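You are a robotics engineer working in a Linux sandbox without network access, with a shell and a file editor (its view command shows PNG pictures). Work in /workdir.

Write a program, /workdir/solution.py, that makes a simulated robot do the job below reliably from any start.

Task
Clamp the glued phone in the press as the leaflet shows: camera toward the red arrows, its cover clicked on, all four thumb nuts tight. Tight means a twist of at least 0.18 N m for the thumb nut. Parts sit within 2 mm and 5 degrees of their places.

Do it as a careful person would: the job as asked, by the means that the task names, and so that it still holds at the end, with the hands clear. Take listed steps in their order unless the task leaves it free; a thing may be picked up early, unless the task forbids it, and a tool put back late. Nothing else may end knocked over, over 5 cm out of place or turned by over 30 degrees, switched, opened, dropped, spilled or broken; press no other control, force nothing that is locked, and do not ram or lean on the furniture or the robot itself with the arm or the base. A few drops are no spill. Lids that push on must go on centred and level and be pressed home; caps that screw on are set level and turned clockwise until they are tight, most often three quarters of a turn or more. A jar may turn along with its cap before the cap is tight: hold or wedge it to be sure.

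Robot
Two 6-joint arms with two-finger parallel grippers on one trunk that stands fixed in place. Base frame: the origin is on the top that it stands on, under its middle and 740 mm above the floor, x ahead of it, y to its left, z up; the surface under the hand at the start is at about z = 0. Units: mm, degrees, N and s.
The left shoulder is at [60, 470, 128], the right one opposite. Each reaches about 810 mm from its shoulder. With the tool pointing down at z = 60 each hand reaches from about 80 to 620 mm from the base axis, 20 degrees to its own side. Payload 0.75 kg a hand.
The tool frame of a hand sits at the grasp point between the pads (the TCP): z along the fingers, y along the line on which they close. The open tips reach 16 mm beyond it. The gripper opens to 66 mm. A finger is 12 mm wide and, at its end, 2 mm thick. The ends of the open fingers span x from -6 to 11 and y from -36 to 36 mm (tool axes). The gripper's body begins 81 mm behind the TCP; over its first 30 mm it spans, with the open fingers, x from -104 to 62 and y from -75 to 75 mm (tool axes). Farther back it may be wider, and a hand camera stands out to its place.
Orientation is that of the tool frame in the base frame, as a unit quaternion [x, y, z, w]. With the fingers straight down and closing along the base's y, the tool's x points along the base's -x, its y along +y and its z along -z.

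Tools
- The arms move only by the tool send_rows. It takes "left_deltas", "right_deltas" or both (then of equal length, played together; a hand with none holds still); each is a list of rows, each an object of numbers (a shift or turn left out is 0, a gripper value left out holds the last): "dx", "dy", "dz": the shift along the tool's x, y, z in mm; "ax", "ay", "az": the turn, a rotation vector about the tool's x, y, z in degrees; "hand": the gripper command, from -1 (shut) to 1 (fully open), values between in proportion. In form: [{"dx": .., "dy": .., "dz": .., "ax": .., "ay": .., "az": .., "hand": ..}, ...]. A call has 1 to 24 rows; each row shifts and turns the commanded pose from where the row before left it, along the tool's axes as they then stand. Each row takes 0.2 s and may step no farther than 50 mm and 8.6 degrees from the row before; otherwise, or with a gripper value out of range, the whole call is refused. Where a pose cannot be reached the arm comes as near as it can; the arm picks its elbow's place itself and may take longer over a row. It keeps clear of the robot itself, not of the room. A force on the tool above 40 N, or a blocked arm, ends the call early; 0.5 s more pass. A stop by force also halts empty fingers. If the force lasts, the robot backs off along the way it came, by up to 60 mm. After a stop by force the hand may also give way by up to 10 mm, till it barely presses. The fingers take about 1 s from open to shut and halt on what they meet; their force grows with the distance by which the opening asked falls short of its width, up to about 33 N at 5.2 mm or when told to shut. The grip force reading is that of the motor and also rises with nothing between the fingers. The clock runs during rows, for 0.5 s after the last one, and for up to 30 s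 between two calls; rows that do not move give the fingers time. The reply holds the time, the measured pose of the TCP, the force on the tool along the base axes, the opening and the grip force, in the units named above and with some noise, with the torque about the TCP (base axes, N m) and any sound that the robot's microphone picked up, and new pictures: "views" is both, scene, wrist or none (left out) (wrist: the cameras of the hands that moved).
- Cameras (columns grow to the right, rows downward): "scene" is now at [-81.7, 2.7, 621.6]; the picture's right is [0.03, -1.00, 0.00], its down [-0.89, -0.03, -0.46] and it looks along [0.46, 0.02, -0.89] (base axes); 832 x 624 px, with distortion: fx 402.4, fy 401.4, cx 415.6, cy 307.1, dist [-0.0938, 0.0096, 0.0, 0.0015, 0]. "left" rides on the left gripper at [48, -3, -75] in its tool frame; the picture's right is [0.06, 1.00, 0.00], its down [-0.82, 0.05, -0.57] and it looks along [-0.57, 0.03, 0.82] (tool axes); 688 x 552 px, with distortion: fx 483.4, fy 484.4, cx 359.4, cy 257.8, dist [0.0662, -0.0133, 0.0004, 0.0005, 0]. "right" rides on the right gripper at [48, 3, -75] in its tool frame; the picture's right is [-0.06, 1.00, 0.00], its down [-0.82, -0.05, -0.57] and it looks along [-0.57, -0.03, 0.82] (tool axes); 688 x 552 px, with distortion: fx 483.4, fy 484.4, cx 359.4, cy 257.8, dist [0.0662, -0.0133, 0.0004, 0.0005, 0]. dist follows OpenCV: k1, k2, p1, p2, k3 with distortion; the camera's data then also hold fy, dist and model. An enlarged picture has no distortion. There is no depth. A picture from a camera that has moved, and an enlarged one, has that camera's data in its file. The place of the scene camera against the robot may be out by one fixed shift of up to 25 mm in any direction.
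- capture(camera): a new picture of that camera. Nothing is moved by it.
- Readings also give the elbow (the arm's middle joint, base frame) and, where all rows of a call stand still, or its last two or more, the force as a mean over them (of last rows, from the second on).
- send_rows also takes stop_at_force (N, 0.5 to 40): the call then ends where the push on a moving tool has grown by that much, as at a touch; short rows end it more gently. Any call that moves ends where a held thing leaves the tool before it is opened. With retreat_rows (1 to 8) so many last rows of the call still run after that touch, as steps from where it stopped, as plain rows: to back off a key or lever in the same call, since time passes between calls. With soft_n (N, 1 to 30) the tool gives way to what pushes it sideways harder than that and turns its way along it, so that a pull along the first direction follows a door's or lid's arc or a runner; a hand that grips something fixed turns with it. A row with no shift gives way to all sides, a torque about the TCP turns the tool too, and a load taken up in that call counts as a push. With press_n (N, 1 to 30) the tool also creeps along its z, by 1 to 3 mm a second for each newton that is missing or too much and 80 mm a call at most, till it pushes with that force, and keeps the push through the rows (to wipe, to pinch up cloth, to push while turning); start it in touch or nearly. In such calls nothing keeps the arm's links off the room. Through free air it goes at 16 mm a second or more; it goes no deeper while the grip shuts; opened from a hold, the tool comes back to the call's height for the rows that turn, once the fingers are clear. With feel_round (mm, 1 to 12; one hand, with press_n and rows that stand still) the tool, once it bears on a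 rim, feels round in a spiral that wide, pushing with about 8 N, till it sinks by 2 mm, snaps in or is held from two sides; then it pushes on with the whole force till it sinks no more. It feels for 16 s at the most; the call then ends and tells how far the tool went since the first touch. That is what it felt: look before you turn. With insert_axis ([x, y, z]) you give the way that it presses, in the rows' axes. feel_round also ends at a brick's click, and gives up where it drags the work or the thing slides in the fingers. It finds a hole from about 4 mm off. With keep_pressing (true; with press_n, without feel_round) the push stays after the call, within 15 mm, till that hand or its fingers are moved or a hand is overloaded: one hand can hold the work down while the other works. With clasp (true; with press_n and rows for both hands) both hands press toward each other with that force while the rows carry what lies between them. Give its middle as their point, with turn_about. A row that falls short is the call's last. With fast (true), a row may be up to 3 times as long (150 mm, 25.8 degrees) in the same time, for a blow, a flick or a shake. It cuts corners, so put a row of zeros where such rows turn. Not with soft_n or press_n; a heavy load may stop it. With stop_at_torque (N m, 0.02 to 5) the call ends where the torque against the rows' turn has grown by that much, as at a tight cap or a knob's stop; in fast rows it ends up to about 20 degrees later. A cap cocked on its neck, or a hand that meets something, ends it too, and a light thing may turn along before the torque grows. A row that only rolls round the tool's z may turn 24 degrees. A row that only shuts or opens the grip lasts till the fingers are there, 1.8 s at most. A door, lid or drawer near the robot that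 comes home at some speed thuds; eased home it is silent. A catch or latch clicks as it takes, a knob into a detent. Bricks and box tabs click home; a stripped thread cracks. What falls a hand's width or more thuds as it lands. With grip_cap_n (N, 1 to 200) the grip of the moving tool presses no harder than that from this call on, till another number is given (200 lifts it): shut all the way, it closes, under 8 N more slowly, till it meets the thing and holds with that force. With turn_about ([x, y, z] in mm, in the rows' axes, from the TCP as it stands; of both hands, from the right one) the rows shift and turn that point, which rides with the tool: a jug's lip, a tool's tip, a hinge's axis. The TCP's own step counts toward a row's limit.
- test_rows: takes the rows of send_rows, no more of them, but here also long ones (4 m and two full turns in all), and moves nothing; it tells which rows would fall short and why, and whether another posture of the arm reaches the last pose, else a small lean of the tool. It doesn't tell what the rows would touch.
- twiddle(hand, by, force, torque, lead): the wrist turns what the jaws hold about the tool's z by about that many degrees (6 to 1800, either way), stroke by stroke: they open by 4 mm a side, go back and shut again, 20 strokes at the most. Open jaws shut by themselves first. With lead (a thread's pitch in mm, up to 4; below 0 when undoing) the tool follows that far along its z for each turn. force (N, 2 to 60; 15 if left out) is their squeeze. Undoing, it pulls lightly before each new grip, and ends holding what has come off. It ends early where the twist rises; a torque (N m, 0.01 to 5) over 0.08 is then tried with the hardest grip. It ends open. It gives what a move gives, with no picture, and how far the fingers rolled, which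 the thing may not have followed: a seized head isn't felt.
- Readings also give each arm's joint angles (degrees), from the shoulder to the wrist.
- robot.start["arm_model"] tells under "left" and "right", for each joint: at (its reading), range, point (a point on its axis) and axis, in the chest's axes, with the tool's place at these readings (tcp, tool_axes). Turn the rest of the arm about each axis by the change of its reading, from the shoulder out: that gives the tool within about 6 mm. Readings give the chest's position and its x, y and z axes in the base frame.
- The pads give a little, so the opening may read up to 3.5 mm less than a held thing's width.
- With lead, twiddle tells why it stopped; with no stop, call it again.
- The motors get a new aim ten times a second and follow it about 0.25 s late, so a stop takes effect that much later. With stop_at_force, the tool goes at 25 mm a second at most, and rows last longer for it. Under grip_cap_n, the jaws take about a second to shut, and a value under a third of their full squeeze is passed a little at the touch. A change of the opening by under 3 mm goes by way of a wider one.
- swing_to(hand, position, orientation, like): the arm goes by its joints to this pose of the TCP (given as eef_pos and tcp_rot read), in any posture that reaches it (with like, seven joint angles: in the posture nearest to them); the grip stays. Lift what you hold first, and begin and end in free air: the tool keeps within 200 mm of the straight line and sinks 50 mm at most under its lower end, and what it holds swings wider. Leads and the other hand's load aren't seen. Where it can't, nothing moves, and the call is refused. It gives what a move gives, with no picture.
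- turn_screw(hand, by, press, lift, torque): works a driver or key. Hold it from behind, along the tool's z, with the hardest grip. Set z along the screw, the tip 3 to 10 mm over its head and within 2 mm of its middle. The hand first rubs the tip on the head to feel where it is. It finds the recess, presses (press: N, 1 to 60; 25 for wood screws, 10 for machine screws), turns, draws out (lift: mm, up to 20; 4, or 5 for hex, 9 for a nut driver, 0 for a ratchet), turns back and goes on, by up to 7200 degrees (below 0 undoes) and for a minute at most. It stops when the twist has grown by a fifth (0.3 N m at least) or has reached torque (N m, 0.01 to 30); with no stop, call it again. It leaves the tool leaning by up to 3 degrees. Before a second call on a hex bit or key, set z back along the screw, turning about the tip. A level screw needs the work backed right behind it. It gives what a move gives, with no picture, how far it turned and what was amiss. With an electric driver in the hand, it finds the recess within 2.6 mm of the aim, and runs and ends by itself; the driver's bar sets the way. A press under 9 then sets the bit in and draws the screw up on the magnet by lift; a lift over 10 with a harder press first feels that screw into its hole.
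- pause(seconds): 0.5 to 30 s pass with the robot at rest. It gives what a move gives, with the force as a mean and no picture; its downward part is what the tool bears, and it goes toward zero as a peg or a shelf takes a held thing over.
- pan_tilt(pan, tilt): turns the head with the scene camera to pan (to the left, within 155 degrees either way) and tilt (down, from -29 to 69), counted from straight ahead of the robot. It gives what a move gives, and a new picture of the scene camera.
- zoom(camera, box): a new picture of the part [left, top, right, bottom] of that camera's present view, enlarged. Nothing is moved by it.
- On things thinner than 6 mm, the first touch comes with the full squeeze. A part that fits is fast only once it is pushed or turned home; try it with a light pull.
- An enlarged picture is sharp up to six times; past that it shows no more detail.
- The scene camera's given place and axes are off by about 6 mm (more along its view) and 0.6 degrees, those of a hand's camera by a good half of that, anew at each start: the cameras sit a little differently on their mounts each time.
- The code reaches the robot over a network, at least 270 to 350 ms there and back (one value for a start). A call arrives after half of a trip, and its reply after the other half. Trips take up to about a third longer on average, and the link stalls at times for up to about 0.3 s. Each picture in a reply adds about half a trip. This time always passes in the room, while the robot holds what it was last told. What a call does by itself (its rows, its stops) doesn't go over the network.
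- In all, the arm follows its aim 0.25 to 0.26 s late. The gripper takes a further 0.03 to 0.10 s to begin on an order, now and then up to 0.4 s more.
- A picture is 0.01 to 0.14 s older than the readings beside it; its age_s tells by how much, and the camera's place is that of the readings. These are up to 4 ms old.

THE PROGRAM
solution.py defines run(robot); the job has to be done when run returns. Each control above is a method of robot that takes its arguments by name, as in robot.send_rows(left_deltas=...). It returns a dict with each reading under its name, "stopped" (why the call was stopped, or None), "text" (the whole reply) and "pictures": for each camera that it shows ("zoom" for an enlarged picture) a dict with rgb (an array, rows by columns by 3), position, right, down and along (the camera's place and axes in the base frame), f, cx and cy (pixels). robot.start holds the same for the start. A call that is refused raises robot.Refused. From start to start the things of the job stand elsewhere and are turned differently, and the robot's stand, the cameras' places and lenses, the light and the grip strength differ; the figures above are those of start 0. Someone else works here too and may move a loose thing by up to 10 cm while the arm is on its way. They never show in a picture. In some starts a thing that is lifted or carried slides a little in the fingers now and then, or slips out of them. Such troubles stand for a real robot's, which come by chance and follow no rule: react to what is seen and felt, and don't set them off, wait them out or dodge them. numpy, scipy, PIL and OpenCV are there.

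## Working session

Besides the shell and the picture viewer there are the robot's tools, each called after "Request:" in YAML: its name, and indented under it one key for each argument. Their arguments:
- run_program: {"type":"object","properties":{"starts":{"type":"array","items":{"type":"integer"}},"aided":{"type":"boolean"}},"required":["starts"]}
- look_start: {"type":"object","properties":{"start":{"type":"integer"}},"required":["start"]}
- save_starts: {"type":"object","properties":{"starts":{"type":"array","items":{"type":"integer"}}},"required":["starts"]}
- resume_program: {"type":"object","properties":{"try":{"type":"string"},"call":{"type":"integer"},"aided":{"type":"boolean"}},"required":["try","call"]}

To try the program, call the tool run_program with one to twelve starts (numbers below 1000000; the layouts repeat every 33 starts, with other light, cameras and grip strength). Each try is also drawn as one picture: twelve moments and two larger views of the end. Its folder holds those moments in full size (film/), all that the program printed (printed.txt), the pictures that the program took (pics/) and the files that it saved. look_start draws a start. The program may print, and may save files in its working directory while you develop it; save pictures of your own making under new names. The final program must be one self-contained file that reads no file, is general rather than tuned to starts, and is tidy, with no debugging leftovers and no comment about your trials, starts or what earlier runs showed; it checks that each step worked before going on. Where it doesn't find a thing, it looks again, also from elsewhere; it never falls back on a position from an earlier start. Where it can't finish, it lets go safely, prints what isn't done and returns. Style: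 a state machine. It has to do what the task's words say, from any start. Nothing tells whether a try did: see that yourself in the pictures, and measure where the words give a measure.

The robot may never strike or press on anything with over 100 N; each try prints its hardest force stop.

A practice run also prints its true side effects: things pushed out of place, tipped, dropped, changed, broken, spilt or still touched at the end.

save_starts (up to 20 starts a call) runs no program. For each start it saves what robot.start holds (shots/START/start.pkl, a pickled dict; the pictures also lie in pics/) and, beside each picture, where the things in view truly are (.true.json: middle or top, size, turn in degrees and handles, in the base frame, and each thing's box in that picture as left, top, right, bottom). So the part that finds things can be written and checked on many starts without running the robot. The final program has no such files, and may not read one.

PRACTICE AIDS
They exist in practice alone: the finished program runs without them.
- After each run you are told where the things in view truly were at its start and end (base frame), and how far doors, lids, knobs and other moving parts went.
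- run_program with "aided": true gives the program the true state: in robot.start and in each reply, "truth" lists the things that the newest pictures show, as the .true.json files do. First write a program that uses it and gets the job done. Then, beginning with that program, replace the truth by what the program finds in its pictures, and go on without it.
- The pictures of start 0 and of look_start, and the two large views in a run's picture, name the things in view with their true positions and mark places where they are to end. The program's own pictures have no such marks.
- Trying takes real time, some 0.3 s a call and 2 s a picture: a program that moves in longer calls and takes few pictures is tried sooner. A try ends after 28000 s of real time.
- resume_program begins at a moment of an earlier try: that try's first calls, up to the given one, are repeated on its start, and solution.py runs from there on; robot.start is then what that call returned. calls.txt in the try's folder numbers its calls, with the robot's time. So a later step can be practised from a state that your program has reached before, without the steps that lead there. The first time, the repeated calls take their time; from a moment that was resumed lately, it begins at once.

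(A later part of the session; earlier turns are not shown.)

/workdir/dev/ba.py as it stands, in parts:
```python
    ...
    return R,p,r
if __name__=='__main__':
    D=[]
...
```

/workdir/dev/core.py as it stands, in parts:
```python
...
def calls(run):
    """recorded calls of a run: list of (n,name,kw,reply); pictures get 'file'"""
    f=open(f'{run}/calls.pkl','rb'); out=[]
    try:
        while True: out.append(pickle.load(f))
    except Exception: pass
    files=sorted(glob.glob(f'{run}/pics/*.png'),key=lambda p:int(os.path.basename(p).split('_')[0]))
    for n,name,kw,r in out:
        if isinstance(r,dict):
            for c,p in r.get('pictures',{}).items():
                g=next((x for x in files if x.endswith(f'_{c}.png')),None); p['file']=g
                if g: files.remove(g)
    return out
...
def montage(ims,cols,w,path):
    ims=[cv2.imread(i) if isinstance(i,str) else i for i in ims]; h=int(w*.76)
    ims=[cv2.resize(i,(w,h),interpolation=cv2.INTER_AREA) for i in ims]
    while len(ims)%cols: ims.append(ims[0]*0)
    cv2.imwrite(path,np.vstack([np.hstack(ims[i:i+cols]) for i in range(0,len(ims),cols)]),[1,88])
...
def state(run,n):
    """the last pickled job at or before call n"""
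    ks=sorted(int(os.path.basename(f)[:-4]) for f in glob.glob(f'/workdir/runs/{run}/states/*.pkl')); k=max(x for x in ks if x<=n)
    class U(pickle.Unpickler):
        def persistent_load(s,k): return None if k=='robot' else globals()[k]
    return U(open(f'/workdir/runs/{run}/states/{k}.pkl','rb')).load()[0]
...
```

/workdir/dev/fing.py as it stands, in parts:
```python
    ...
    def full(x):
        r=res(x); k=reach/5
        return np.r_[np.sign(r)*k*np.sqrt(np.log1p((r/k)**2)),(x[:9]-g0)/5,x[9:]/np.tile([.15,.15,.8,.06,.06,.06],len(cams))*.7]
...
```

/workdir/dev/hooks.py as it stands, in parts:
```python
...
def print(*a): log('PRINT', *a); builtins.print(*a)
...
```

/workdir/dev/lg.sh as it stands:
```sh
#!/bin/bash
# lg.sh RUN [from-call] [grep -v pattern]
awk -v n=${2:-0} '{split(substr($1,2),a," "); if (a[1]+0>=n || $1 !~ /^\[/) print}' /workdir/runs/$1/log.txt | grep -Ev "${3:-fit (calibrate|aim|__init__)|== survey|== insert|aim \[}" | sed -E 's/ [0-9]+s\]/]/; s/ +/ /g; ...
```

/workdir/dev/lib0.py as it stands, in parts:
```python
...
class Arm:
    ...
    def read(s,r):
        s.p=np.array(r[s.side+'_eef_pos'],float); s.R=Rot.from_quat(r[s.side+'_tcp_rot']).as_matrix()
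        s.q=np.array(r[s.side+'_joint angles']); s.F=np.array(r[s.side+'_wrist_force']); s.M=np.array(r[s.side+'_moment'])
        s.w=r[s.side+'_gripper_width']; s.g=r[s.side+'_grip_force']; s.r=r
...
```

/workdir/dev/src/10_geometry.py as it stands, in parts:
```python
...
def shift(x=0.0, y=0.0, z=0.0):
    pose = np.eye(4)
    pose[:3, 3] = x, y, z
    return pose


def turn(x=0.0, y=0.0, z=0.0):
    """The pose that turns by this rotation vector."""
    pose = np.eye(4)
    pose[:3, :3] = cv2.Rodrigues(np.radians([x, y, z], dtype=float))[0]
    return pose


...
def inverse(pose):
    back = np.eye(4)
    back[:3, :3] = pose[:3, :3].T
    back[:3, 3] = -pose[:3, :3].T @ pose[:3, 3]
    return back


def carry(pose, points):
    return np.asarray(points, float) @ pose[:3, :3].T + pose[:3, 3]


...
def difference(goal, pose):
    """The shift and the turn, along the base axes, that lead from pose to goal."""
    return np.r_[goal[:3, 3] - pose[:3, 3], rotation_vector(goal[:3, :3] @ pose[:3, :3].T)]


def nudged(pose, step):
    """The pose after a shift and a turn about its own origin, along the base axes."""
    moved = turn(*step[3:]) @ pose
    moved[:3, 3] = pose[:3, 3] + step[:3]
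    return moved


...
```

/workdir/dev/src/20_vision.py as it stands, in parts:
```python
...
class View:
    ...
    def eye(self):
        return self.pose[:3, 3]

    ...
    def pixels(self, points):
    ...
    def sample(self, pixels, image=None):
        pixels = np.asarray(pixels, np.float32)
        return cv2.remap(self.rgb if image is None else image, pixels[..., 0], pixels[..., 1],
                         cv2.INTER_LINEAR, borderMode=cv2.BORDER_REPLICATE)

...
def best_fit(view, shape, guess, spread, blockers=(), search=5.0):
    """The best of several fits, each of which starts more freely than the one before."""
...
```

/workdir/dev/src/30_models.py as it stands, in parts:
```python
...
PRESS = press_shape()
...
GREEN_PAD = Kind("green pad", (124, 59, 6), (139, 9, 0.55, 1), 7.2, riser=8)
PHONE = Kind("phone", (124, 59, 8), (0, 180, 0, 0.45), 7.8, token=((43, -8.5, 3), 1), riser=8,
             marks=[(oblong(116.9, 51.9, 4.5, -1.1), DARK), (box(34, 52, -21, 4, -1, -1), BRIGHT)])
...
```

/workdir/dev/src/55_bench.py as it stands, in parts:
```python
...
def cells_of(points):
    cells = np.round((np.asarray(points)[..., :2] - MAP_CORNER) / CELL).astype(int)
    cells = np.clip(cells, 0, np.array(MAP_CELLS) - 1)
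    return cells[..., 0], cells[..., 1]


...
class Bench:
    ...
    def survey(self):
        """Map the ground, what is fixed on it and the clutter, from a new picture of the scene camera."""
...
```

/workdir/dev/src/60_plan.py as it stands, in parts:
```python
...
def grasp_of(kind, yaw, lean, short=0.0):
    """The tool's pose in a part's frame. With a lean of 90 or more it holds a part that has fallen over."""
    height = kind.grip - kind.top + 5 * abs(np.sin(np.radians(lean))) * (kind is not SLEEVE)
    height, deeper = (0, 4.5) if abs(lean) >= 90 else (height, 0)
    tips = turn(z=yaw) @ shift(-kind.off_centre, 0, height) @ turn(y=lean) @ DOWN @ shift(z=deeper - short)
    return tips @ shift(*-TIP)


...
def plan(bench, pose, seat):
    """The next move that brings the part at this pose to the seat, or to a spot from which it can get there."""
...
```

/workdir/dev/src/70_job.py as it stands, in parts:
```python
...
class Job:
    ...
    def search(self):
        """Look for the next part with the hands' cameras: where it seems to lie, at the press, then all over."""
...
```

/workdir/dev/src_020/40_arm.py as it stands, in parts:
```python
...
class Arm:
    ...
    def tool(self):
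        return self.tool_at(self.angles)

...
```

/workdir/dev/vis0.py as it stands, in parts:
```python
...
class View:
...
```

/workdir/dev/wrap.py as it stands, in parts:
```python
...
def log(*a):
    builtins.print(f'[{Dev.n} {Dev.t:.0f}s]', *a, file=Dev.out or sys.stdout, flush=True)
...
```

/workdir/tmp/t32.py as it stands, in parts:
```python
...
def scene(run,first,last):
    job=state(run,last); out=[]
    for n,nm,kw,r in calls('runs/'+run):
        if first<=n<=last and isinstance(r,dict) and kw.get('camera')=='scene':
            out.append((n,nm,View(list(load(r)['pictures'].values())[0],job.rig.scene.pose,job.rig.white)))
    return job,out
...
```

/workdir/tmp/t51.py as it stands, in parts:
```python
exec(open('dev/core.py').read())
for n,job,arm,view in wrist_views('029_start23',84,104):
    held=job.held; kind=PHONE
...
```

View /workdir/tmp/m.jpg

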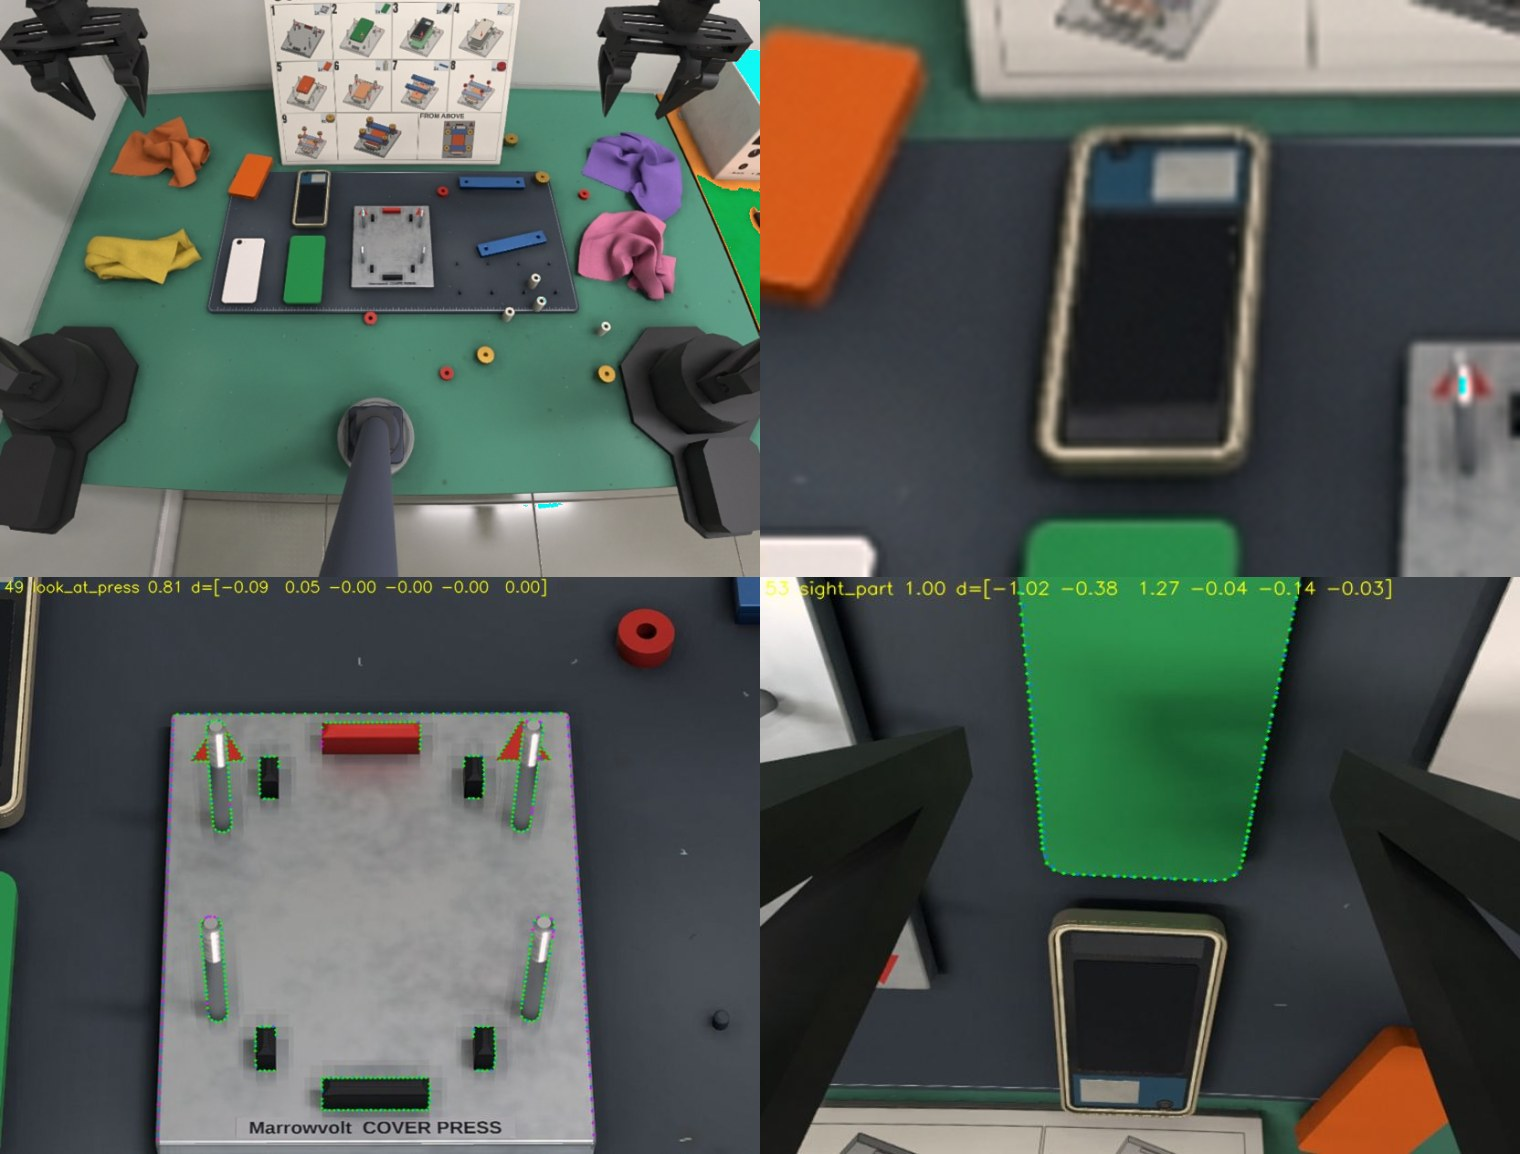

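```bash
cd /workdir && cat > tmp/t55.py <<'E'
exec(open('dev/core.py').read())
job=state('030_start136',264); b=job.bench
class Cam:
    pass
ov=b.overview
Overview=lambda rig: ov
b.seated[job.steps[0][0]]=job.steps[0][0].pose
P=shift(405.8,117.2,18)
for label,src in (('no phantom',None),('phantom',shift(285.25,53.46,50.26)@turn(x=-37)@turn(z=84))):
    if src is not None:
        und=carry(src,GREEN_PAD.corners*[1,1,0]-[0,0,3]); print((und[:,2]-b.ground[cells_of(und)]).min(), und[:,2].max()); b.risers.append(und)
    b.survey(); m=plan(b,P,job.steps[1][0]); print(label, m and (m.arm.side,m.lean,m.cost,m.seat is not None))
E
python3 tmp/t55.py; dev/lg.sh 030_start13 86 | head -24 | cut -c1-170; ls runs/030_start13/dbg | tr '\n' ' ' | cut -c1-900; ls runs/030_start13/states runs/030_start158/states runs/030_start163/states runs/025_start29/states| tr '\n' ' '
```

```text
no phantom ('left', 0, np.float64(2.4290502320944896), True)
3.353142355934189 86.37504458378206
phantom None
[86] set_opening 66.0 -> 65.8
[89] fit look_at_press 0.83 [-0.01 -0.00 0.00 0.00 0.00 0.00]
[91] == fetch phone left from [81.09 130.26 4.00] t0 to [65.93 134.56 61.13] lean 24 cost 31.6 relay
[93] fit sight_part 1.00 [0.46 -0.25 -0.22 -0.04 -0.16 0.04]
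[94] settle [0.61 -0.70 -1.03 -0.07]
[96] set_opening 0 -> 58.4
[97] == set_down phone left from [81.09 130.26 4.00] t0 to [65.93 134.56 61.13] lean 24 cost 31.6 relay
[100] fit look_in_hand 0.91 [0.34 0.02 -0.16 0.03 0.13 -0.03]
[100] look_in_hand True [-0.00 0.02 -0.47 0.23 0.04 -0.10] w 58.4 est [65.87 135.42 78.24] TRUE [62.0, 134.0, 79.0] yaw 120.0 tilt 104
[103] set_opening 66.0 -> 65.9
[107] fit look_at_press 0.84 [-0.00 -0.00 0.00 0.00 0.00 0.00]
[119] == search 
[156] == fetch phone right from [207.72 -124.59 47.60] t36 to [90.00 -160.00 4.00] lean 0 cost 31.6 relay
[159] fit sight_part 0.15 [-0.32 -2.05 -2.00 -2.84 -6.96 4.10]
[159] PRINT Setback in fetch: the phone does not lie as it was seen.
[159] == recover phone right from [207.72 -124.59 47.60] t36 to [90.00 -160.00 4.00] lean 0 cost 31.6 relay
[160] set_opening 66.0 -> 66.0
[163] fit look_at_press 0.83 [0.00 0.00 0.00 0.00 0.00 -0.00]
[163] fit locate 0.30 [-3.39 -1.71 -0.00 -0.00 -0.00 -0.26]
[163] inspect phone NOT SEATED TRUE [105.0, 158.0, 4.0] yaw 121.0 tilt 180 press [312.74 77.04] 0.15
[175] == search 
[214] == fetch phone right from [235.50 -171.61 51.26] t41 to [90.00 -160.00 4.00] lean 0 cost 31.6 relay
[217] fit sight_part 0.25 [-0.50 0.00 -1.65 -1.77 1.00 -0.91]
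[217] PRINT Setback in fetch: the phone does not lie as it was seen.
0007_1_calibrate.jpg 0008_2_calibrate.jpg 0047_3___init__.jpg 0049_4_look_at_press.jpg 0053_5_sight_part.jpg 0059_6_look_in_hand.jpg 0059_7_sight_press.jpg 0064_8_look_in_hand.jpg 0064_9_sight_press.jpg 0068_10_look_at_press.jpg 0068_11_locate.jpg 0069_12_look_at_press.jpg 0073_13_sight_part.jpg 0083_14_look_in_hand.jpg 0089_15_look_at_press.jpg 0093_16_sight_part.jpg 0100_17_look_in_hand.jpg 0107_18_look_at_press.jpg 0159_19_sight_part.jpg 0163_20_look_at_press.jpg 0163_21_locate.jpg 0217_22_sight_part.jpg 0221_23_look_at_press.jpg 0221_24_locate.jpg 0263_25_sight_part.jpg 0267_26_look_at_press.jpg 0267_27_locate.jpg 0320_28_sight_part.jpg 0324_29_look_at_press.jpg 0324_30_locate.jpg 0377_31_sight_part.jpg 0381_32_look_at_press.jpg 0381_33_locate.jpg 0426_34_sight_part.jpg 0430_35_look_at_press.jpg 0430_36_locate.jpg 0512_37_sight_part.jpg 0516_38_look_at_press.jpg 0516_39_locate.jpg 05
runs/025_start29/states: 101.pkl 110.pkl 124.pkl 127.pkl 48.pkl 81.pkl 92.pkl  runs/030_start13/states: 48.pkl 68.pkl 87.pkl  runs/030_start158/states: 48.pkl 67.pkl  runs/030_start163/states: 48.pkl 76.pkl 
```

```bash
cd /workdir && grep -n -B22 -A22 "orange pad does not sit" runs/030_start158/log.txt | cut -c1-190; grep -B8 -A6 "phone is not in the fingers" runs/030_start163/log.txt | cut -c1-190
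```

```text
140-[144 249s]    sight_seat off [ 0.66 -0.07 -0.05  0.01  0.06 -0.25] part in seat [-0.72  0.39  3.96 -0.64  1.01  0.01]
141-[145 251s]    edge [-0.91 -0.71  0.21 -0.14] tilt [ 0.80 -0.81] {'down': np.True_}
142-[146 252s]    edge [-0.87 -0.87  0.40 -0.04] tilt [ 0.79 -0.82] {'down': np.False_}
143-[147 254s]    edge [-1.10 -1.00  1.39 -0.24] tilt [ 1.01 -0.99] {'down': np.False_}
144-[148 255s]    edge [-1.52 -1.03  1.36 -0.16] tilt [ 1.18 -1.11] {'down': np.False_}
145-[149 256s]    edge [-1.82 -1.03  1.21 -0.22] tilt [ 1.47 -1.56] {'down': np.False_}
146-[150 258s]    edge [-1.91 -1.29  1.05  0.05] tilt [ 1.64 -1.96] {'down': np.False_}
147-[151 259s]    edge [-1.92 -1.27  0.99 -0.10] tilt [ 1.92 -2.43] {'down': np.False_}
148-[152 260s]    edge [-0.46 -0.29  1.05  0.04] tilt [ 2.02 -2.58] {'down': np.False_}
149-[153 261s]    edge [-0.70 -0.43  1.09  0.09] tilt [ 2.05 -2.57] {'down': np.False_}
150-[154 263s]    edge [-1.00 -0.57  1.09  0.09] tilt [ 2.05 -2.57] {'down': np.False_}
151-[155 264s]    edge [-1.16 -0.88  0.85  0.15] tilt [ 2.19 -2.91] {'down': np.False_}
152-[156 265s]    edge [-1.58 -0.45  0.92 -0.28] tilt [ 2.42 -2.96] {'down': np.False_}
153-[156 265s]    settle [-0.73  0.13 -0.08 -0.28]
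154-[157 267s]    set_opening 65 -> 65.0
155-[158 269s] == check orange pad left from [408.65 270.11  11.00] t0 to [311.70  25.63  35.00] lean 0 cost 1.0 seat
156-[160 273s]      fit look_at_press 0.78 [ 0.03 -0.08 -0.00  0.00  0.00 -0.01]
157-[160 273s]      fit locate 0.99 [ 1.43  1.35 -0.00 -0.00  0.00 -0.04]
158-[160 273s]    inspect orange pad NOT SEATED TRUE [311.0, 26.0, 35.0] yaw -90.0 tilt 0 press [311.73  25.55] -0.10
159-[162 277s]      fit sight_press 0.95 [ 0.17 -0.17  0.46 -0.02 -0.06  0.00]
160-[162 277s]      fit locate 0.93 [1.35 1.18 0.00 0.00 0.00 0.12]
161-[162 277s]    inspect orange pad NOT SEATED TRUE [311.0, 26.0, 35.0] yaw -90.0 tilt 0 press [311.73  25.55] -0.10
162:[162 277s] PRINT Setback in check: the orange pad does not sit in its place.
163-[162 277s] == recover orange pad left from [408.65 270.11  11.00] t0 to [311.70  25.63  35.00] lean 0 cost 1.0 seat
164-[163 279s]    set_opening 65 -> 65.0
165-[164 281s] == survey orange pad left from [408.65 270.11  11.00] t0 to [311.70  25.63  35.00] lean 0 cost 1.0 seat
166-[166 284s]      fit look_at_press 0.79 [ 0.00  0.00 -0.00  0.00  0.00 -0.00]
167-[166 284s]      fit locate 0.99 [ 1.43  1.35 -0.00 -0.00  0.00 -0.04]
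168-[166 284s]    inspect orange pad NOT SEATED TRUE [311.0, 26.0, 35.0] yaw -90.0 tilt 0 press [311.73  25.55] -0.10
169-[168 284s] == fetch orange pad left from [304.62  25.24  49.02] t0 to [311.73  25.55  35.00] lean 0 cost 1.3 seat
170-[170 290s]      fit sight_part 0.81 [-1.70 -1.57 -0.32  0.09 -1.43 -0.28]
171-[171 292s]    settle [ 0.73 -0.37  0.98 -0.03]
172-[172 294s]    edge [ 0.82  0.19  1.77 -0.11] tilt [ 0.00 -0.14] {'learn': False}
173-[173 296s]    set_opening 0 -> 0.0
174-[173 296s] PRINT Setback in fetch: the fingers did not close on the orange pad.
175-[173 296s] == recover orange pad left from [304.62  25.24  49.02] t0 to [311.73  25.55  35.00] lean 0 cost 1.3 seat
176-[174 299s]    set_opening 65 -> 65.0
177-[175 301s] == survey orange pad left from [304.62  25.24  49.02] t0 to [311.73  25.55  35.00] lean 0 cost 1.3 seat
178-[177 305s]      fit look_at_press 0.78 [ 0.00 -0.00 -0.00  0.00  0.00  0.00]
179-[177 305s]      fit locate 0.99 [ 1.43  1.35 -0.00 -0.00  0.00 -0.04]
180-[177 305s]    inspect orange pad NOT SEATED TRUE [311.0, 26.0, 35.0] yaw -90.0 tilt 0 press [311.74  25.55] -0.10
181-[178 305s] == search 
182-[181 310s] == fetch orange pad left from [312.42  27.50  36.40] t0 to [311.74  25.55  35.00] lean 0 cost 1.3 seat
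183-[183 315s]      fit sight_part 0.99 [ 1.18 -0.83 -1.03  0.04  0.16  0.03]
184-[185 319s]    edge [ 0.63 -1.35  2.38 -0.06] tilt [-0.04  0.01] {'down': np.False_}
[137 259s]      fit sight_press 1.00 [-0.40 -0.06 -0.62 -0.00  0.08  0.13]
[137 259s]    sight_seat off [-0.39 -0.05 -0.62 -0.00  0.08  0.13] part in seat [-3.38 -1.09  0.71  0.01  4.51 -0.85]
[137 259s]    sits False
[139 262s]      fit look_in_hand 0.70 [-0.07  0.06  0.12  0.09 -0.04 -0.13]
[139 262s]      fit look_in_hand 0.70 [-0.07  0.06  0.12  0.09 -0.04 -0.12]
[139 262s]      fit look_in_hand 0.37 [-0.09 -0.11  2.08 -0.40 -0.28 -0.35]
[139 262s]      fit look_in_hand 0.46 [ 0.75 -1.27  3.39  0.35 -0.28  0.02]
[139 262s]    look_in_hand False [-1.60  0.95 -1.32  0.24 -8.55  0.78] w 58.7 est [311.38 -23.97  43.43] TRUE [311.0, -24.0, 46.0] yaw -89.0 tilt 2
[139 262s] PRINT Setback in insert: the phone is not in the fingers as it should be.
[139 262s] == recover phone left from [409.06 117.65  17.67] t0 to [310.89 -23.66  26.00] lean 0 cost 2.4 seat
[141 266s]      fit look_in_hand 0.80 [ 0.06 -0.13 -0.31 -0.03  0.36 -0.13]
[141 266s]      fit look_in_hand 0.80 [ 0.06 -0.13 -0.32 -0.03  0.37 -0.13]
[141 266s]      fit look_in_hand 0.47 [ 0.12 -0.64  3.76 -0.44  7.62 -0.72]
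[141 266s]      fit look_in_hand 0.42 [ 2.80 -0.96  2.34  0.26 -0.86 -0.12]
[141 266s]    look_in_hand True [-1.53  0.82 -1.64  0.21 -8.19  0.65] w 58.7 est [406.94 119.44  40.14] TRUE [406.0, 119.0, 42.0] yaw -89.0 tilt 3
```

```bash
cd /workdir && dev/lg.sh 030_start163 76 | head -100 | cut -c1-170 | grep -v "fit sight_press"
```

```text
[76] fit look_at_press 0.76 [0.03 -0.06 -0.00 -0.00 -0.00 0.01]
[76] fit locate 0.96 [0.28 -0.41 -0.00 0.00 0.00 -0.09]
[76] inspect green pad [0.28 -0.41 -0.00 -0.09] TRUE [310.0, -25.0, 19.0] yaw 90.0 tilt 0 press [310.89 -23.67] -0.33
[77] fit look_at_press 0.76 [0.00 0.00 -0.00 -0.00 -0.00 -0.00]
[79] == fetch phone left from [409.06 117.65 17.67] t0 to [310.89 -23.66 26.00] lean 0 cost 2.4 seat
[82] fit sight_part 0.91 [0.30 0.37 0.11 0.00 0.17 -0.09]
[84] edge [0.53 -0.67 4.09 0.02] tilt [-0.55 -0.14] {'down': np.False_}
[84] settle [0.53 -0.67 2.09 0.02]
[85] edge [-1.01 1.09 -0.82 0.03] tilt [-0.27 0.12] {'learn': False}
[86] edge [-0.15 0.12 2.31 0.03] tilt [-0.59 -0.16] {'learn': False}
[87] set_opening 0 -> 58.7
[90] fit look_in_hand 0.85 [0.34 0.32 0.46 0.08 -0.15 -0.12]
[90] look_in_hand True [0.27 0.32 -2.53 -0.52 0.02 -0.15] w 58.7 est [311.98 -23.75 45.54] TRUE [310.0, -25.0, 46.0] yaw -90.0 tilt 0
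[90] sight_seat off [0.03 -0.16 -0.20 -0.02 0.07 0.07] part in seat [1.06 0.08 19.74 0.45 0.20 0.08]
[91] edge [-0.69 -0.27 3.10 -0.09] tilt [-0.90 -0.50] {'down': np.True_}
[92] edge [2.01 -2.38 5.95 -0.03] tilt [-1.33 -1.27] {'down': np.False_}
[94] edge [0.57 -0.67 4.20 -0.07] tilt [-0.26 -0.32] {'down': np.False_}
[95] edge [-1.28 0.14 4.10 0.21] tilt [-0.04 0.16] {'down': np.False_}
[95] settle [-1.28 0.14 2.60 0.21]
[96] edge [-0.97 0.23 -2.35 -0.11] tilt [0.13 -0.04] w0
[97] edge [-1.09 0.28 -2.05 -0.11] tilt [0.15 -0.02] w0
[98] edge [-1.01 -0.07 -1.95 -0.18] tilt [0.25 -0.17] w1.2
[98] lower True at [1.05 -0.06 10.75]
[99] fit look_in_hand 0.86 [1.90 -0.02 -0.00 -0.08 -1.02 0.05]
[99] look_in_hand True [2.17 0.30 -2.54 -0.60 -1.01 -0.10] w 58.7 est [313.84 -23.72 26.74] TRUE [310.0, -25.0, 27.0] yaw -90.0 tilt 1
[99] sight_seat off [-0.03 0.16 -0.40 0.01 0.09 0.11] part in seat [2.98 -0.21 1.14 -0.35 1.18 0.10]
[99] sits False
[101] fit look_in_hand 0.79 [0.19 0.00 -0.03 0.05 -0.12 -0.04]
[101] fit look_in_hand 0.79 [0.19 0.00 -0.03 0.05 -0.12 -0.04]
[101] fit look_in_hand 0.65 [-4.06 1.09 2.78 0.53 9.68 0.58]
[101] fit look_in_hand 0.43 [-1.32 0.26 -0.13 -0.25 -0.16 -0.26]
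[101] look_in_hand True [2.36 0.30 -2.56 -0.55 -1.13 -0.14] w 58.7 est [310.69 -23.72 43.47] TRUE [306.0, -25.0, 44.0] yaw -90.0 tilt 0
[101] sight_seat off [0.04 0.08 -0.43 -0.00 0.09 0.12] part in seat [-0.25 -0.14 17.90 0.22 0.34 0.12]
[102] edge [0.28 -0.69 1.86 -0.08] tilt [-0.49 -0.44] {'down': np.True_}
[103] edge [0.37 -1.21 3.28 -0.11] tilt [-0.73 -0.58] {'down': np.False_}
[104] edge [0.30 -0.63 3.13 0.36] tilt [-0.48 -0.58] {'down': np.False_}
[105] edge [-0.01 0.03 3.30 0.16] tilt [-0.42 -0.53] {'down': np.False_}
[105] settle [-0.01 0.03 1.80 0.16]
[106] edge [-2.04 0.88 -4.04 -0.14] tilt [-0.00 -0.22] w0
[107] edge [-2.65 0.16 -3.12 -0.33] tilt [0.05 -0.67] w0
[108] edge [-2.63 0.26 -2.15 -0.06] tilt [0.29 -1.19] w1.2
[109] edge [-2.86 0.10 -1.88 -0.22] tilt [0.47 -1.61] w2.2
[109] lower True at [3.02 0.03 10.45]
[110] fit look_in_hand 0.85 [-0.15 -0.02 -0.02 -0.06 0.33 0.06]
[110] look_in_hand True [2.21 0.28 -2.58 -0.61 -0.79 -0.08] w 58.7 est [313.76 -23.63 26.47] TRUE [310.0, -25.0, 27.0] yaw -90.0 tilt 1
[110] sight_seat off [-0.20 0.02 -0.59 0.00 0.07 0.00] part in seat [3.07 0.01 1.06 -0.54 1.31 0.28]
[110] sits False
[112] fit look_in_hand 0.82 [0.15 0.01 -0.03 0.05 -0.05 -0.03]
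[112] look_in_hand True [2.37 0.29 -2.61 -0.57 -0.84 -0.10] w 58.7 est [312.92 -23.78 44.41] TRUE [308.0, -25.0, 45.0] yaw -90.0 tilt 0
[112] sight_seat off [-0.10 0.23 -0.69 -0.01 0.09 0.09] part in seat [2.13 -0.35 19.10 -0.06 0.03 0.14]
[113] edge [-0.57 0.71 2.16 -0.14] tilt [-0.31 -0.54] {'down': np.True_}
[114] edge [0.70 -1.06 3.29 -0.15] tilt [-0.83 -0.91] {'down': np.False_}
[115] edge [-0.53 0.08 3.75 0.09] tilt [-0.69 -0.71] {'down': np.False_}
[115] settle [-0.53 0.08 2.25 0.09]
[116] edge [-2.84 1.22 -2.64 -0.22] tilt [-0.27 -0.57] w0
[117] edge [-2.91 1.30 -2.32 -0.17] tilt [-0.09 -0.88] w0
[118] edge [-2.77 1.03 -2.16 -0.02] tilt [0.05 -1.27] w1.2
[119] edge [-2.59 1.00 -2.20 -0.03] tilt [0.25 -1.63] w2.2
[119] lower False at [2.60 0.57 10.51]
[120] fit look_in_hand 0.87 [-0.11 -0.01 0.02 -0.11 0.36 0.04]
[120] look_in_hand True [2.26 0.28 -2.60 -0.68 -0.48 -0.06] w 58.7 est [313.39 -23.10 26.49] TRUE [309.0, -24.0, 27.0] yaw -90.0 tilt 1
[120] sight_seat off [-0.49 0.18 -0.69 0.02 0.09 0.09] part in seat [2.98 0.38 1.18 -0.39 1.27 -0.02]
[120] sits False
[122] fit look_in_hand 0.85 [0.03 0.00 -0.01 0.05 -0.00 -0.01]
[122] look_in_hand True [2.29 0.28 -2.61 -0.63 -0.49 -0.07] w 58.7 est [311.28 -22.52 40.65] TRUE [307.0, -24.0, 41.0] yaw -90.0 tilt 0
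[122] sight_seat off [-0.39 0.20 -0.86 -0.00 0.09 0.08] part in seat [0.77 0.95 15.51 0.24 0.17 -0.12]
[123] edge [-0.70 1.25 0.07 -0.05] tilt [0.68 -0.08] {'down': np.True_}
[124] edge [-0.25 0.49 1.76 -0.12] tilt [0.56 -0.24] {'down': np.False_}
[124] settle [-0.25 0.49 0.26 -0.12]
[125] edge [-0.25 0.51 -5.41 -0.09] tilt [0.72 -0.27] w0
[126] edge [-0.56 0.34 -5.16 -0.31] tilt [0.76 -0.14] w0
[127] edge [-0.87 -0.25 -3.45 -0.20] tilt [0.97 0.06] w1.2
[128] edge [-2.09 -0.78 -3.40 -0.05] tilt [1.33 0.25] w2.2
[128] lower False at [1.68 -0.22 11.55]
[129] fit look_in_hand 0.89 [1.12 -0.01 -0.06 0.07 -2.09 0.02]
[129] look_in_hand True [3.41 0.28 -2.67 -0.55 -2.57 -0.06] w 58.7 est [313.70 -23.89 27.62] TRUE [308.0, -25.0, 28.0] yaw -90.0 tilt 2
[129] sight_seat off [-0.32 -0.18 -0.33 -0.01 0.05 0.08] part in seat [3.13 -0.05 1.94 -1.24 1.88 0.03]
[129] sits False
[131] fit look_in_hand 0.82 [0.13 -0.01 0.01 0.07 -0.08 -0.03]
[131] look_in_hand True [3.54 0.27 -2.66 -0.49 -2.66 -0.10] w 58.7 est [309.78 -24.15 43.39] TRUE [304.0, -26.0, 44.0] yaw -90.0 tilt 1
[131] sight_seat off [-0.69 0.23 -0.79 -0.02 0.03 0.01] part in seat [-0.42 -0.71 18.17 0.27 0.04 0.12]
[132] edge [0.25 -0.11 -1.41 -0.04] tilt [-0.31 0.49] {'down': np.True_}
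[132] settle [0.25 -0.11 -2.91 -0.04]
[133] edge [-0.09 0.73 -3.89 0.04] tilt [0.12 0.66] w0
[134] edge [-0.22 0.87 -3.65 -0.00] tilt [0.31 0.79] w0
[135] edge [-0.46 0.79 -3.52 -0.08] tilt [0.50 1.12] w1.2
[136] edge [-0.75 0.76 -3.56 -0.14] tilt [0.76 1.33] w2.2
[136] lower False at [1.27 -0.47 11.77]
[137] fit look_in_hand 0.56 [3.11 0.23 1.25 -0.48 -1.28 -0.77]
[137] fit look_in_hand 0.67 [-5.05 0.39 0.79 -0.36 -1.11 -0.83]
[137] fit look_in_hand 0.78 [-5.14 0.68 1.33 0.63 6.11 0.89]
```

```bash
cd /workdir && python3 - <<'E'
import glob,re
for f in sorted(glob.glob('runs/0[23]*/log.txt')):
    L=open(f).read().split('\n')
    for i,l in enumerate(L):
        if '== lay_on orange' in l:
            j=next((k for k in range(i,len(L)) if 'inspect orange' in L[k]),None)
            if j is None: continue
            seg=L[i:j]; n=sum(' edge ' in s for s in seg); st=[s for s in seg if ' settle ' in s]
            print(f[5:-8],n,st[0].split('settle')[1] if st else '',L[j].split('orange pad')[1][:30])
E
```

```text
025_start13 1  [-0.01  0.27 -0.06  0.19]  [-0.01 -0.01 -0.00 -0.19] TRU
025_start14 4  [-0.15 -0.06  0.72 -0.11]  [ 0.23  0.12 -0.00  0.10] TRU
025_start16 6  [ 0.13 -0.26  0.28 -0.06]  [-0.09  0.29 -0.00  0.17] TRU
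025_start17 1  [ 0.01  0.39 -0.78  0.01]  [-0.62 -0.97  0.00 -0.08] TRU
025_start18 3  [ 0.10 -0.31  0.65  0.01]  [-0.19  0.45 -0.00 -0.11] TRU
025_start20 12  [0.47 0.24 0.51 0.06]  [-0.06 -0.20 -0.00 -0.33] TRU
025_start22 8  [ 0.23 -0.32  0.87 -0.01]  [ 0.05  0.27 -0.00 -0.18] TRU
025_start25 1  [ 0.06  0.10 -0.77 -0.05]  [-0.34  0.13 -0.00  0.00] TRU
025_start29 6  [ 0.24 -0.16  0.46  0.11]  [ 0.05 -0.01 -0.00 -0.19] TRU
025_start3 1  [-0.05 -0.07 -1.46 -0.10]  [-0.26 -0.01 -0.00  0.09] TRU
025_start30 1  [ 0.14 -0.24  0.67 -0.05]  [ 0.32 -0.01 -0.00  0.12] TRU
025_start8 8  [ 0.20  0.02  0.56 -0.22]  [-0.22  0.36 -0.00  0.05] TRU
026_start34 1  [-0.18 -0.15  0.57 -0.08]  [-0.05  0.43 -0.00 -0.11] TRU
026_start35 4  [ 0.31 -0.23  0.05  0.02]  [-0.27  0.21 -0.00 -0.11] TRU
026_start39 8  [-0.23  0.23  0.63 -0.08]  [-0.88  0.26  0.00 -0.23] TRU
026_start40 6  [-0.18 -0.04  0.50  0.02]  [0.45 0.21 0.00 0.04] TRUE [3
026_start42 1  [ 0.39  0.07 -0.52  0.25]  [ 0.22 -0.09  0.00 -0.39] TRU
026_start44 3  [ 0.07 -0.26  0.37 -0.09]  [ 0.98  0.44  0.00 -0.04] TRU
026_start48 7  [ 0.20 -0.09  0.56 -0.11]  [-0.21  0.15  0.00  0.07] TRU
026_start52 1  [ 0.33 -0.19 -0.32  0.15]  [-0.17  0.49 -0.00 -0.31] TRU
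026_start54 8  [ 0.13 -0.22  0.58 -0.06]  [-0.17  0.63 -0.00 -0.08] TRU
026_start56 10  [ 0.39 -0.06 -0.79  0.09]  [ 1.21 -0.00 -0.00 -0.04] TRU
026_start59 3  [-0.25  0.19  0.70 -0.15]  [ 0.26  0.03 -0.00  0.22] TRU
026_start60 3  [-0.29  0.22  0.55 -0.22]  [ 0.13  0.47 -0.00  0.02] TRU
030_start131 5  [-0.33 -0.09  1.08  0.11]  [ 0.76  0.21  0.00 -0.35] TRU
030_start133 1  [-0.29  0.10 -0.17 -0.01]  [ 0.29  0.05 -0.00 -0.02] TRU
030_start139 7  [-0.01  0.32  0.46 -0.12]  [ 0.71 -0.46 -0.00 -0.37] TRU
030_start143 2  [ 0.32 -0.07  0.43  0.06]  [ 0.09  0.61  0.00 -0.30] TRU
030_start146 10  [ 0.26  0.29 -0.05  0.17]  [-0.37 -0.21 -0.00 -0.19] TRU
030_start150 6  [-0.32 -0.24  0.22 -0.03]  [ 0.72 -0.39 -0.00  0.13] TRU
030_start154 7  [ 0.16 -0.15  1.26  0.00]  [-0.13 -0.01  0.00 -0.29] TRU
030_start158 12  [-0.73  0.13 -0.08 -0.28]  NOT SEATED TRUE [311.0, 26.0,
030_start158 3  [ 0.10 -0.31  0.44 -0.11]  [-0.15  0.42 -0.00  0.00] TRU
030_start163 4  [ 0.05  0.34  0.32 -0.05]  [0.61 0.19 0.00 0.14] TRUE [3
030_start65 1  [ 0.11 -0.01  0.08 -0.13]  [-0.04  0.27 -0.00  0.15] TRU
```

```bash
cd /workdir && cat > tmp/t50.py <<'E'
exec(open('dev/core.py').read())
d='runs/030_start163/dbg/'
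g=lambda p:glob.glob(d+p)[0]
ims=[cv2.imread(g(p)) for p in ('0082*sight_part*','0090*look_in_hand*','0099*look_in_hand*','0129*look_in_hand*')]
print(ims[0].shape)
montage(ims,2,800,'tmp/m.jpg')
E
python3 tmp/t50.py; sed -n '/^def overlay/,/^def _shown/p' dev/wrap.py; ls runs/*/pics 2>/dev/null | head; ls -d runs/*/pics | wc -l; ls runs/*/views.pkl | head -3; ls shots | wc -l
```

```text
(552, 688, 3)
def overlay(view, shape, pose, blockers=(), guess=None, label=''):
    im = np.ascontiguousarray(view.rgb[..., ::-1].clip(0, 255)).astype(np.uint8)
    o = Outline(view, shape, pose, blockers)
    if guess is not None:
        for u in Outline(view, shape, guess, blockers, 12).pixels: cv2.circle(im, tuple(int(x * 16) for x in u), 12, (255, 128, 0), -1, cv2.LINE_AA, 4)
    if len(o.pixels):
        d, g = o.nearest_edges(view, 3)
        for u, a, b in zip(o.pixels, d, g):
            cv2.circle(im, tuple(int(x * 16) for x in u), 14, (0, 255, 0) if abs(a) < 1.2 and b > 8 else (255, 0, 255), -1, cv2.LINE_AA, 4)
    cv2.putText(im, label, (4, 16 if len(label) > 30 else 40), 0, .55 if len(label) > 30 else 1.4, (0, 255, 255), 1 if len(label) > 30 else 3, cv2.LINE_AA)
    return im
def _shown(f):
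004_zoom.png
005_zoom.png
006_zoom.png
008_zoom.png
009_zoom.png
010_zoom.png
1
runs/010_start10/views.pkl
33
```

View /workdir/tmp/m.jpg

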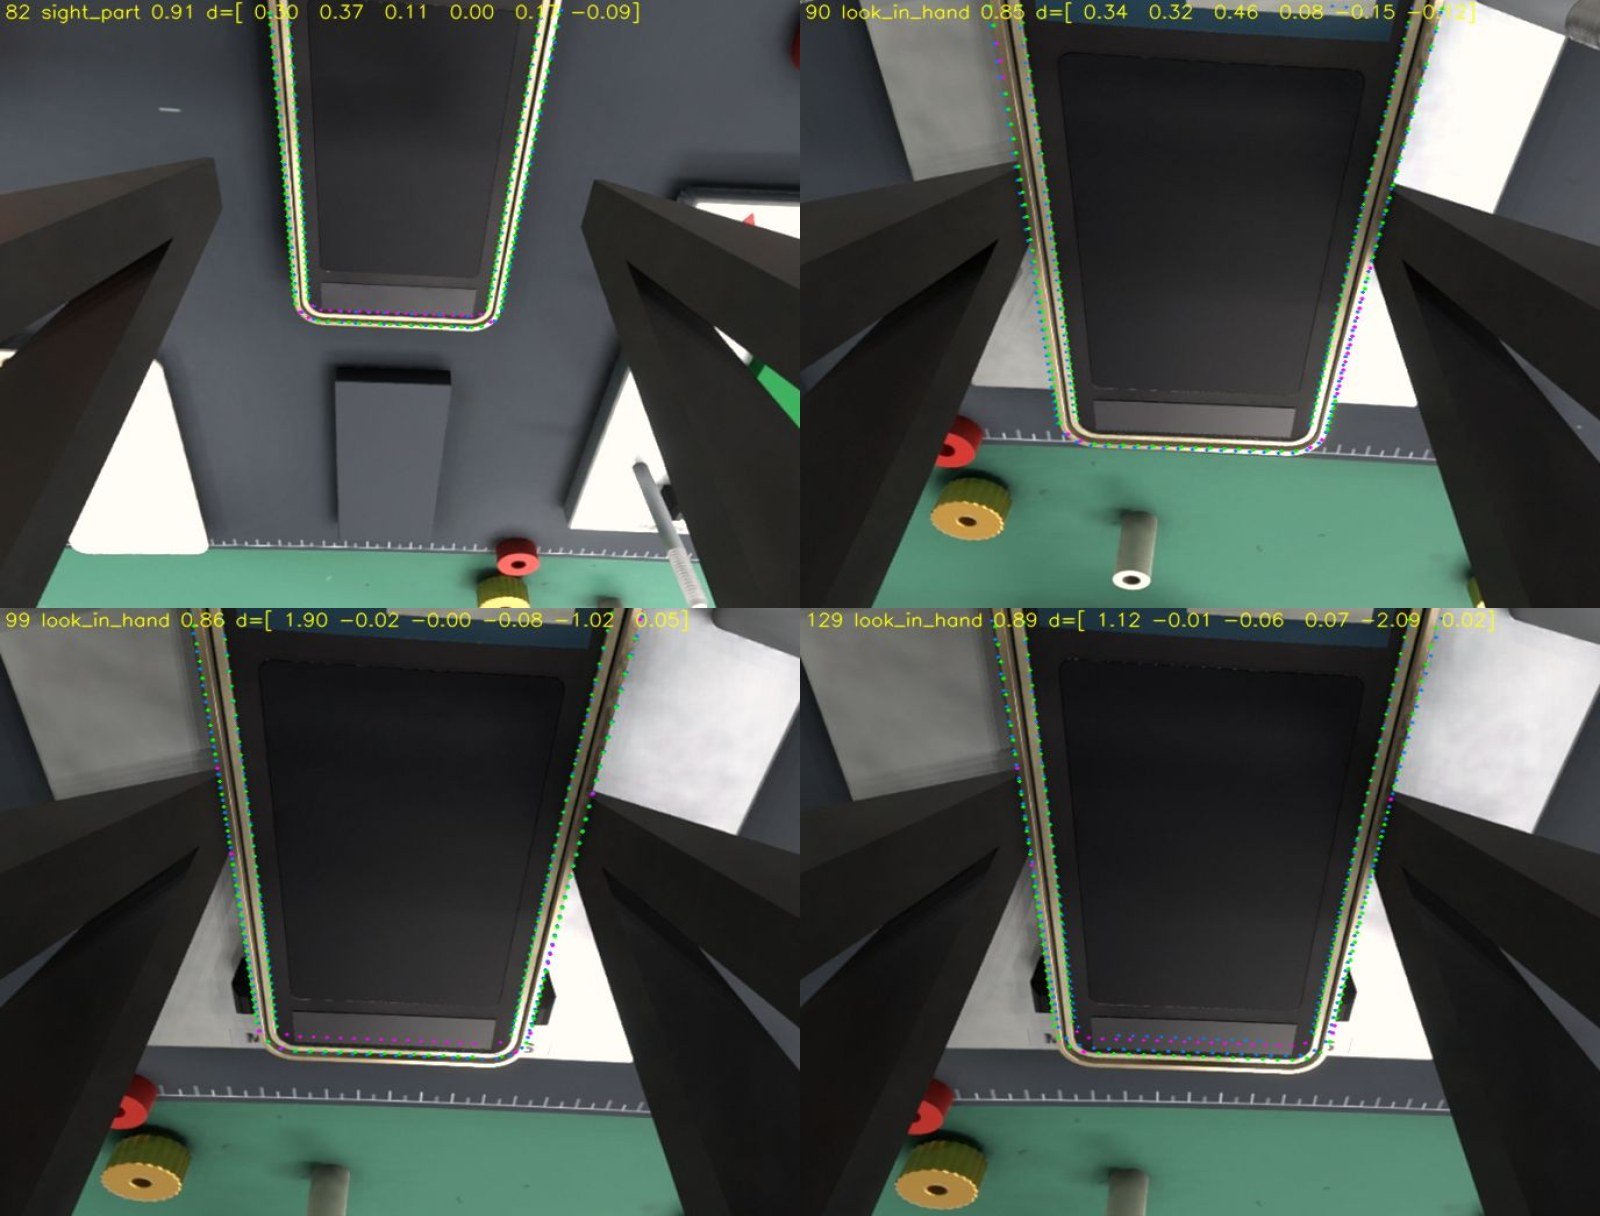

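```bash
cd /workdir && grep "== fetch phone" runs/030_start163/log.txt | cut -c1-150; cat > tmp/t56.py <<'E'
exec(open('dev/core.py').read())
def dbg_view(run,n,pat,job):
    e=next(e for e in calls('runs/'+run) if e[0]==n); cam,p=list(e[3]['pictures'].items())[0]
    p=dict(p,rgb=cv2.imread(glob.glob(f'runs/{run}/dbg/{n:04d}*{pat}*')[0])[...,::-1]); return p
if __name__=='__main__':
    run='029_start23'; job=state(run,100)
    v=View(dbg_view(run,181,'look_at_press',job),job.rig.scene.pose)
    P,s=best_fit(v,PHONE.shape,job.bench.press@job.steps[1][0].pose,[2,2,0,0,0,2],[(PRESS,job.bench.press)]); print(s)
    res=0.125; ims=[]
    for z in (3,2):
        g=np.dstack([*np.meshgrid(np.arange(-66,66,res),np.arange(33,-33,-res))]); g=np.dstack([g,np.full(g.shape[:2],z)])
        im=v.sample(v.pixels(carry(P,g))); im=(255*(im/255)**0.5)[...,::-1].astype(np.uint8).copy()
        for x in range(-60,61,10): cv2.line(im,(int((x+66)/res),0),(int((x+66)/res),14),(0,0,255)); cv2.putText(im,str(x),(int((x+66)/res)+2,14),0,.45,(0,0,255))
        for y in range(-30,31,10): cv2.line(im,(0,int((33-y)/res)),(14,int((33-y)/res)),(0,0,255))
        ims.append(im)
    cv2.imwrite('tmp/m.jpg',ims[0])
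E
python3 tmp/t56.py
```

```text
[79 144s] == fetch phone left from [409.06 117.65  17.67] t0 to [310.89 -23.66  26.00] lean 0 cost 2.4 seat
[150 283s] == fetch phone left from [410.23 117.48  17.71] t0 to [310.72 -23.64  26.00] lean 12 cost 3.9 seat
0.9941747572815534
```

View /workdir/tmp/m.jpg

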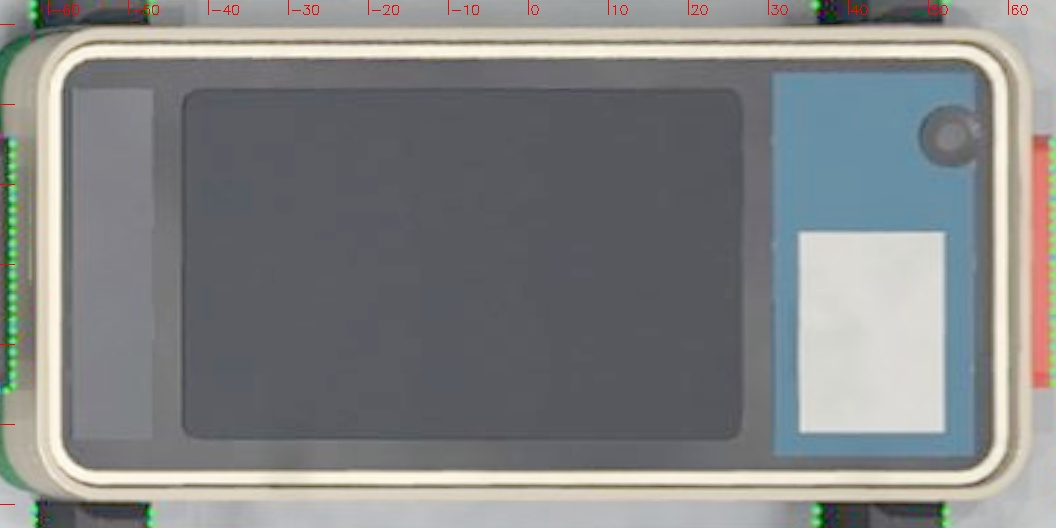

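```bash
cd /workdir && cat > tmp/t57.py <<'E'
exec(open('dev/core.py').read())
import re
cases=[]
for f in sorted(glob.glob('runs/0[23]*/log.txt')):
    run=f[5:-8]
    if run<'025' or not os.path.exists(f'runs/{run}/calls.pkl') or not glob.glob(f'runs/{run}/states/*'): continue
    L=open(f).read().split('\n'); cur=None; got=0; C=None
    for l in L:
        m=re.search(r'== insert (\w+).* (left|right) .*lean (\d+)',l)
        if '==' in l: cur=m.groups() if m else None; got=0
        if cur and cur[0]=='phone' and 'look_in_hand True' in l and got<2:
            n=int(l[1:].split()[0]); g=glob.glob(f'runs/{run}/dbg/{n:04d}*sight_press*')
            if not g: continue
            if C is None:
                C=calls('runs/'+run)
                try: job=state(run,60)
                except Exception as e: print(run,e); break
            got+=1
            arm=job.rig.arms[cur[1]=='right']; rd=[e for e in C if e[0]<n and e[1]=='send_rows'][-1][3]; arm.read(rd)
            p=dict(next(e for e in C if e[0]==n)[3]['pictures'][arm.side],rgb=cv2.imread(g[0])[...,::-1])
            est=np.array(re.search(r'est \[(.*?)\]',l).group(1).split(),float); d=np.array(re.search(r'True \[(.*?)\]',l).group(1).split(),float)
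            # held from the logged offset to the nominal grasp
            opts=[nudged(inverse(grasp_of(PHONE,yaw,lean)),d) for yaw in(0,180) for lean in {int(cur[2]),-int(cur[2])}]
            names=[(yaw,lean) for yaw in(0,180) for lean in {int(cur[2]),-int(cur[2])}]
            k=int(np.argmin([np.linalg.norm(difference(arm.tool@h,np.eye(4))[3:]) for h in opts])); h=opts[k]; h[:3,3]=carry(inverse(arm.tool),est)
            cases.append((run,n,names[k],p,arm.mount,arm.opening,h))
pickle.dump(cases,open('tmp/phone_cases.pkl','wb'))
from collections import Counter
print(len(cases),Counter((c[0][:3],c[2]) for c in cases))
E
python3 tmp/t57.py; ls -la tmp/phone_cases.pkl
```

```text
62 Counter({('025', (0, 0)): 24, ('030', (0, 0)): 18, ('029', (0, 0)): 14, ('029', (180, -12)): 2, ('030', (180, 0)): 2, ('030', (0, -12)): 2})
-rw-r--r-- 1 agent agent 70688036 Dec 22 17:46 tmp/phone_cases.pkl
```

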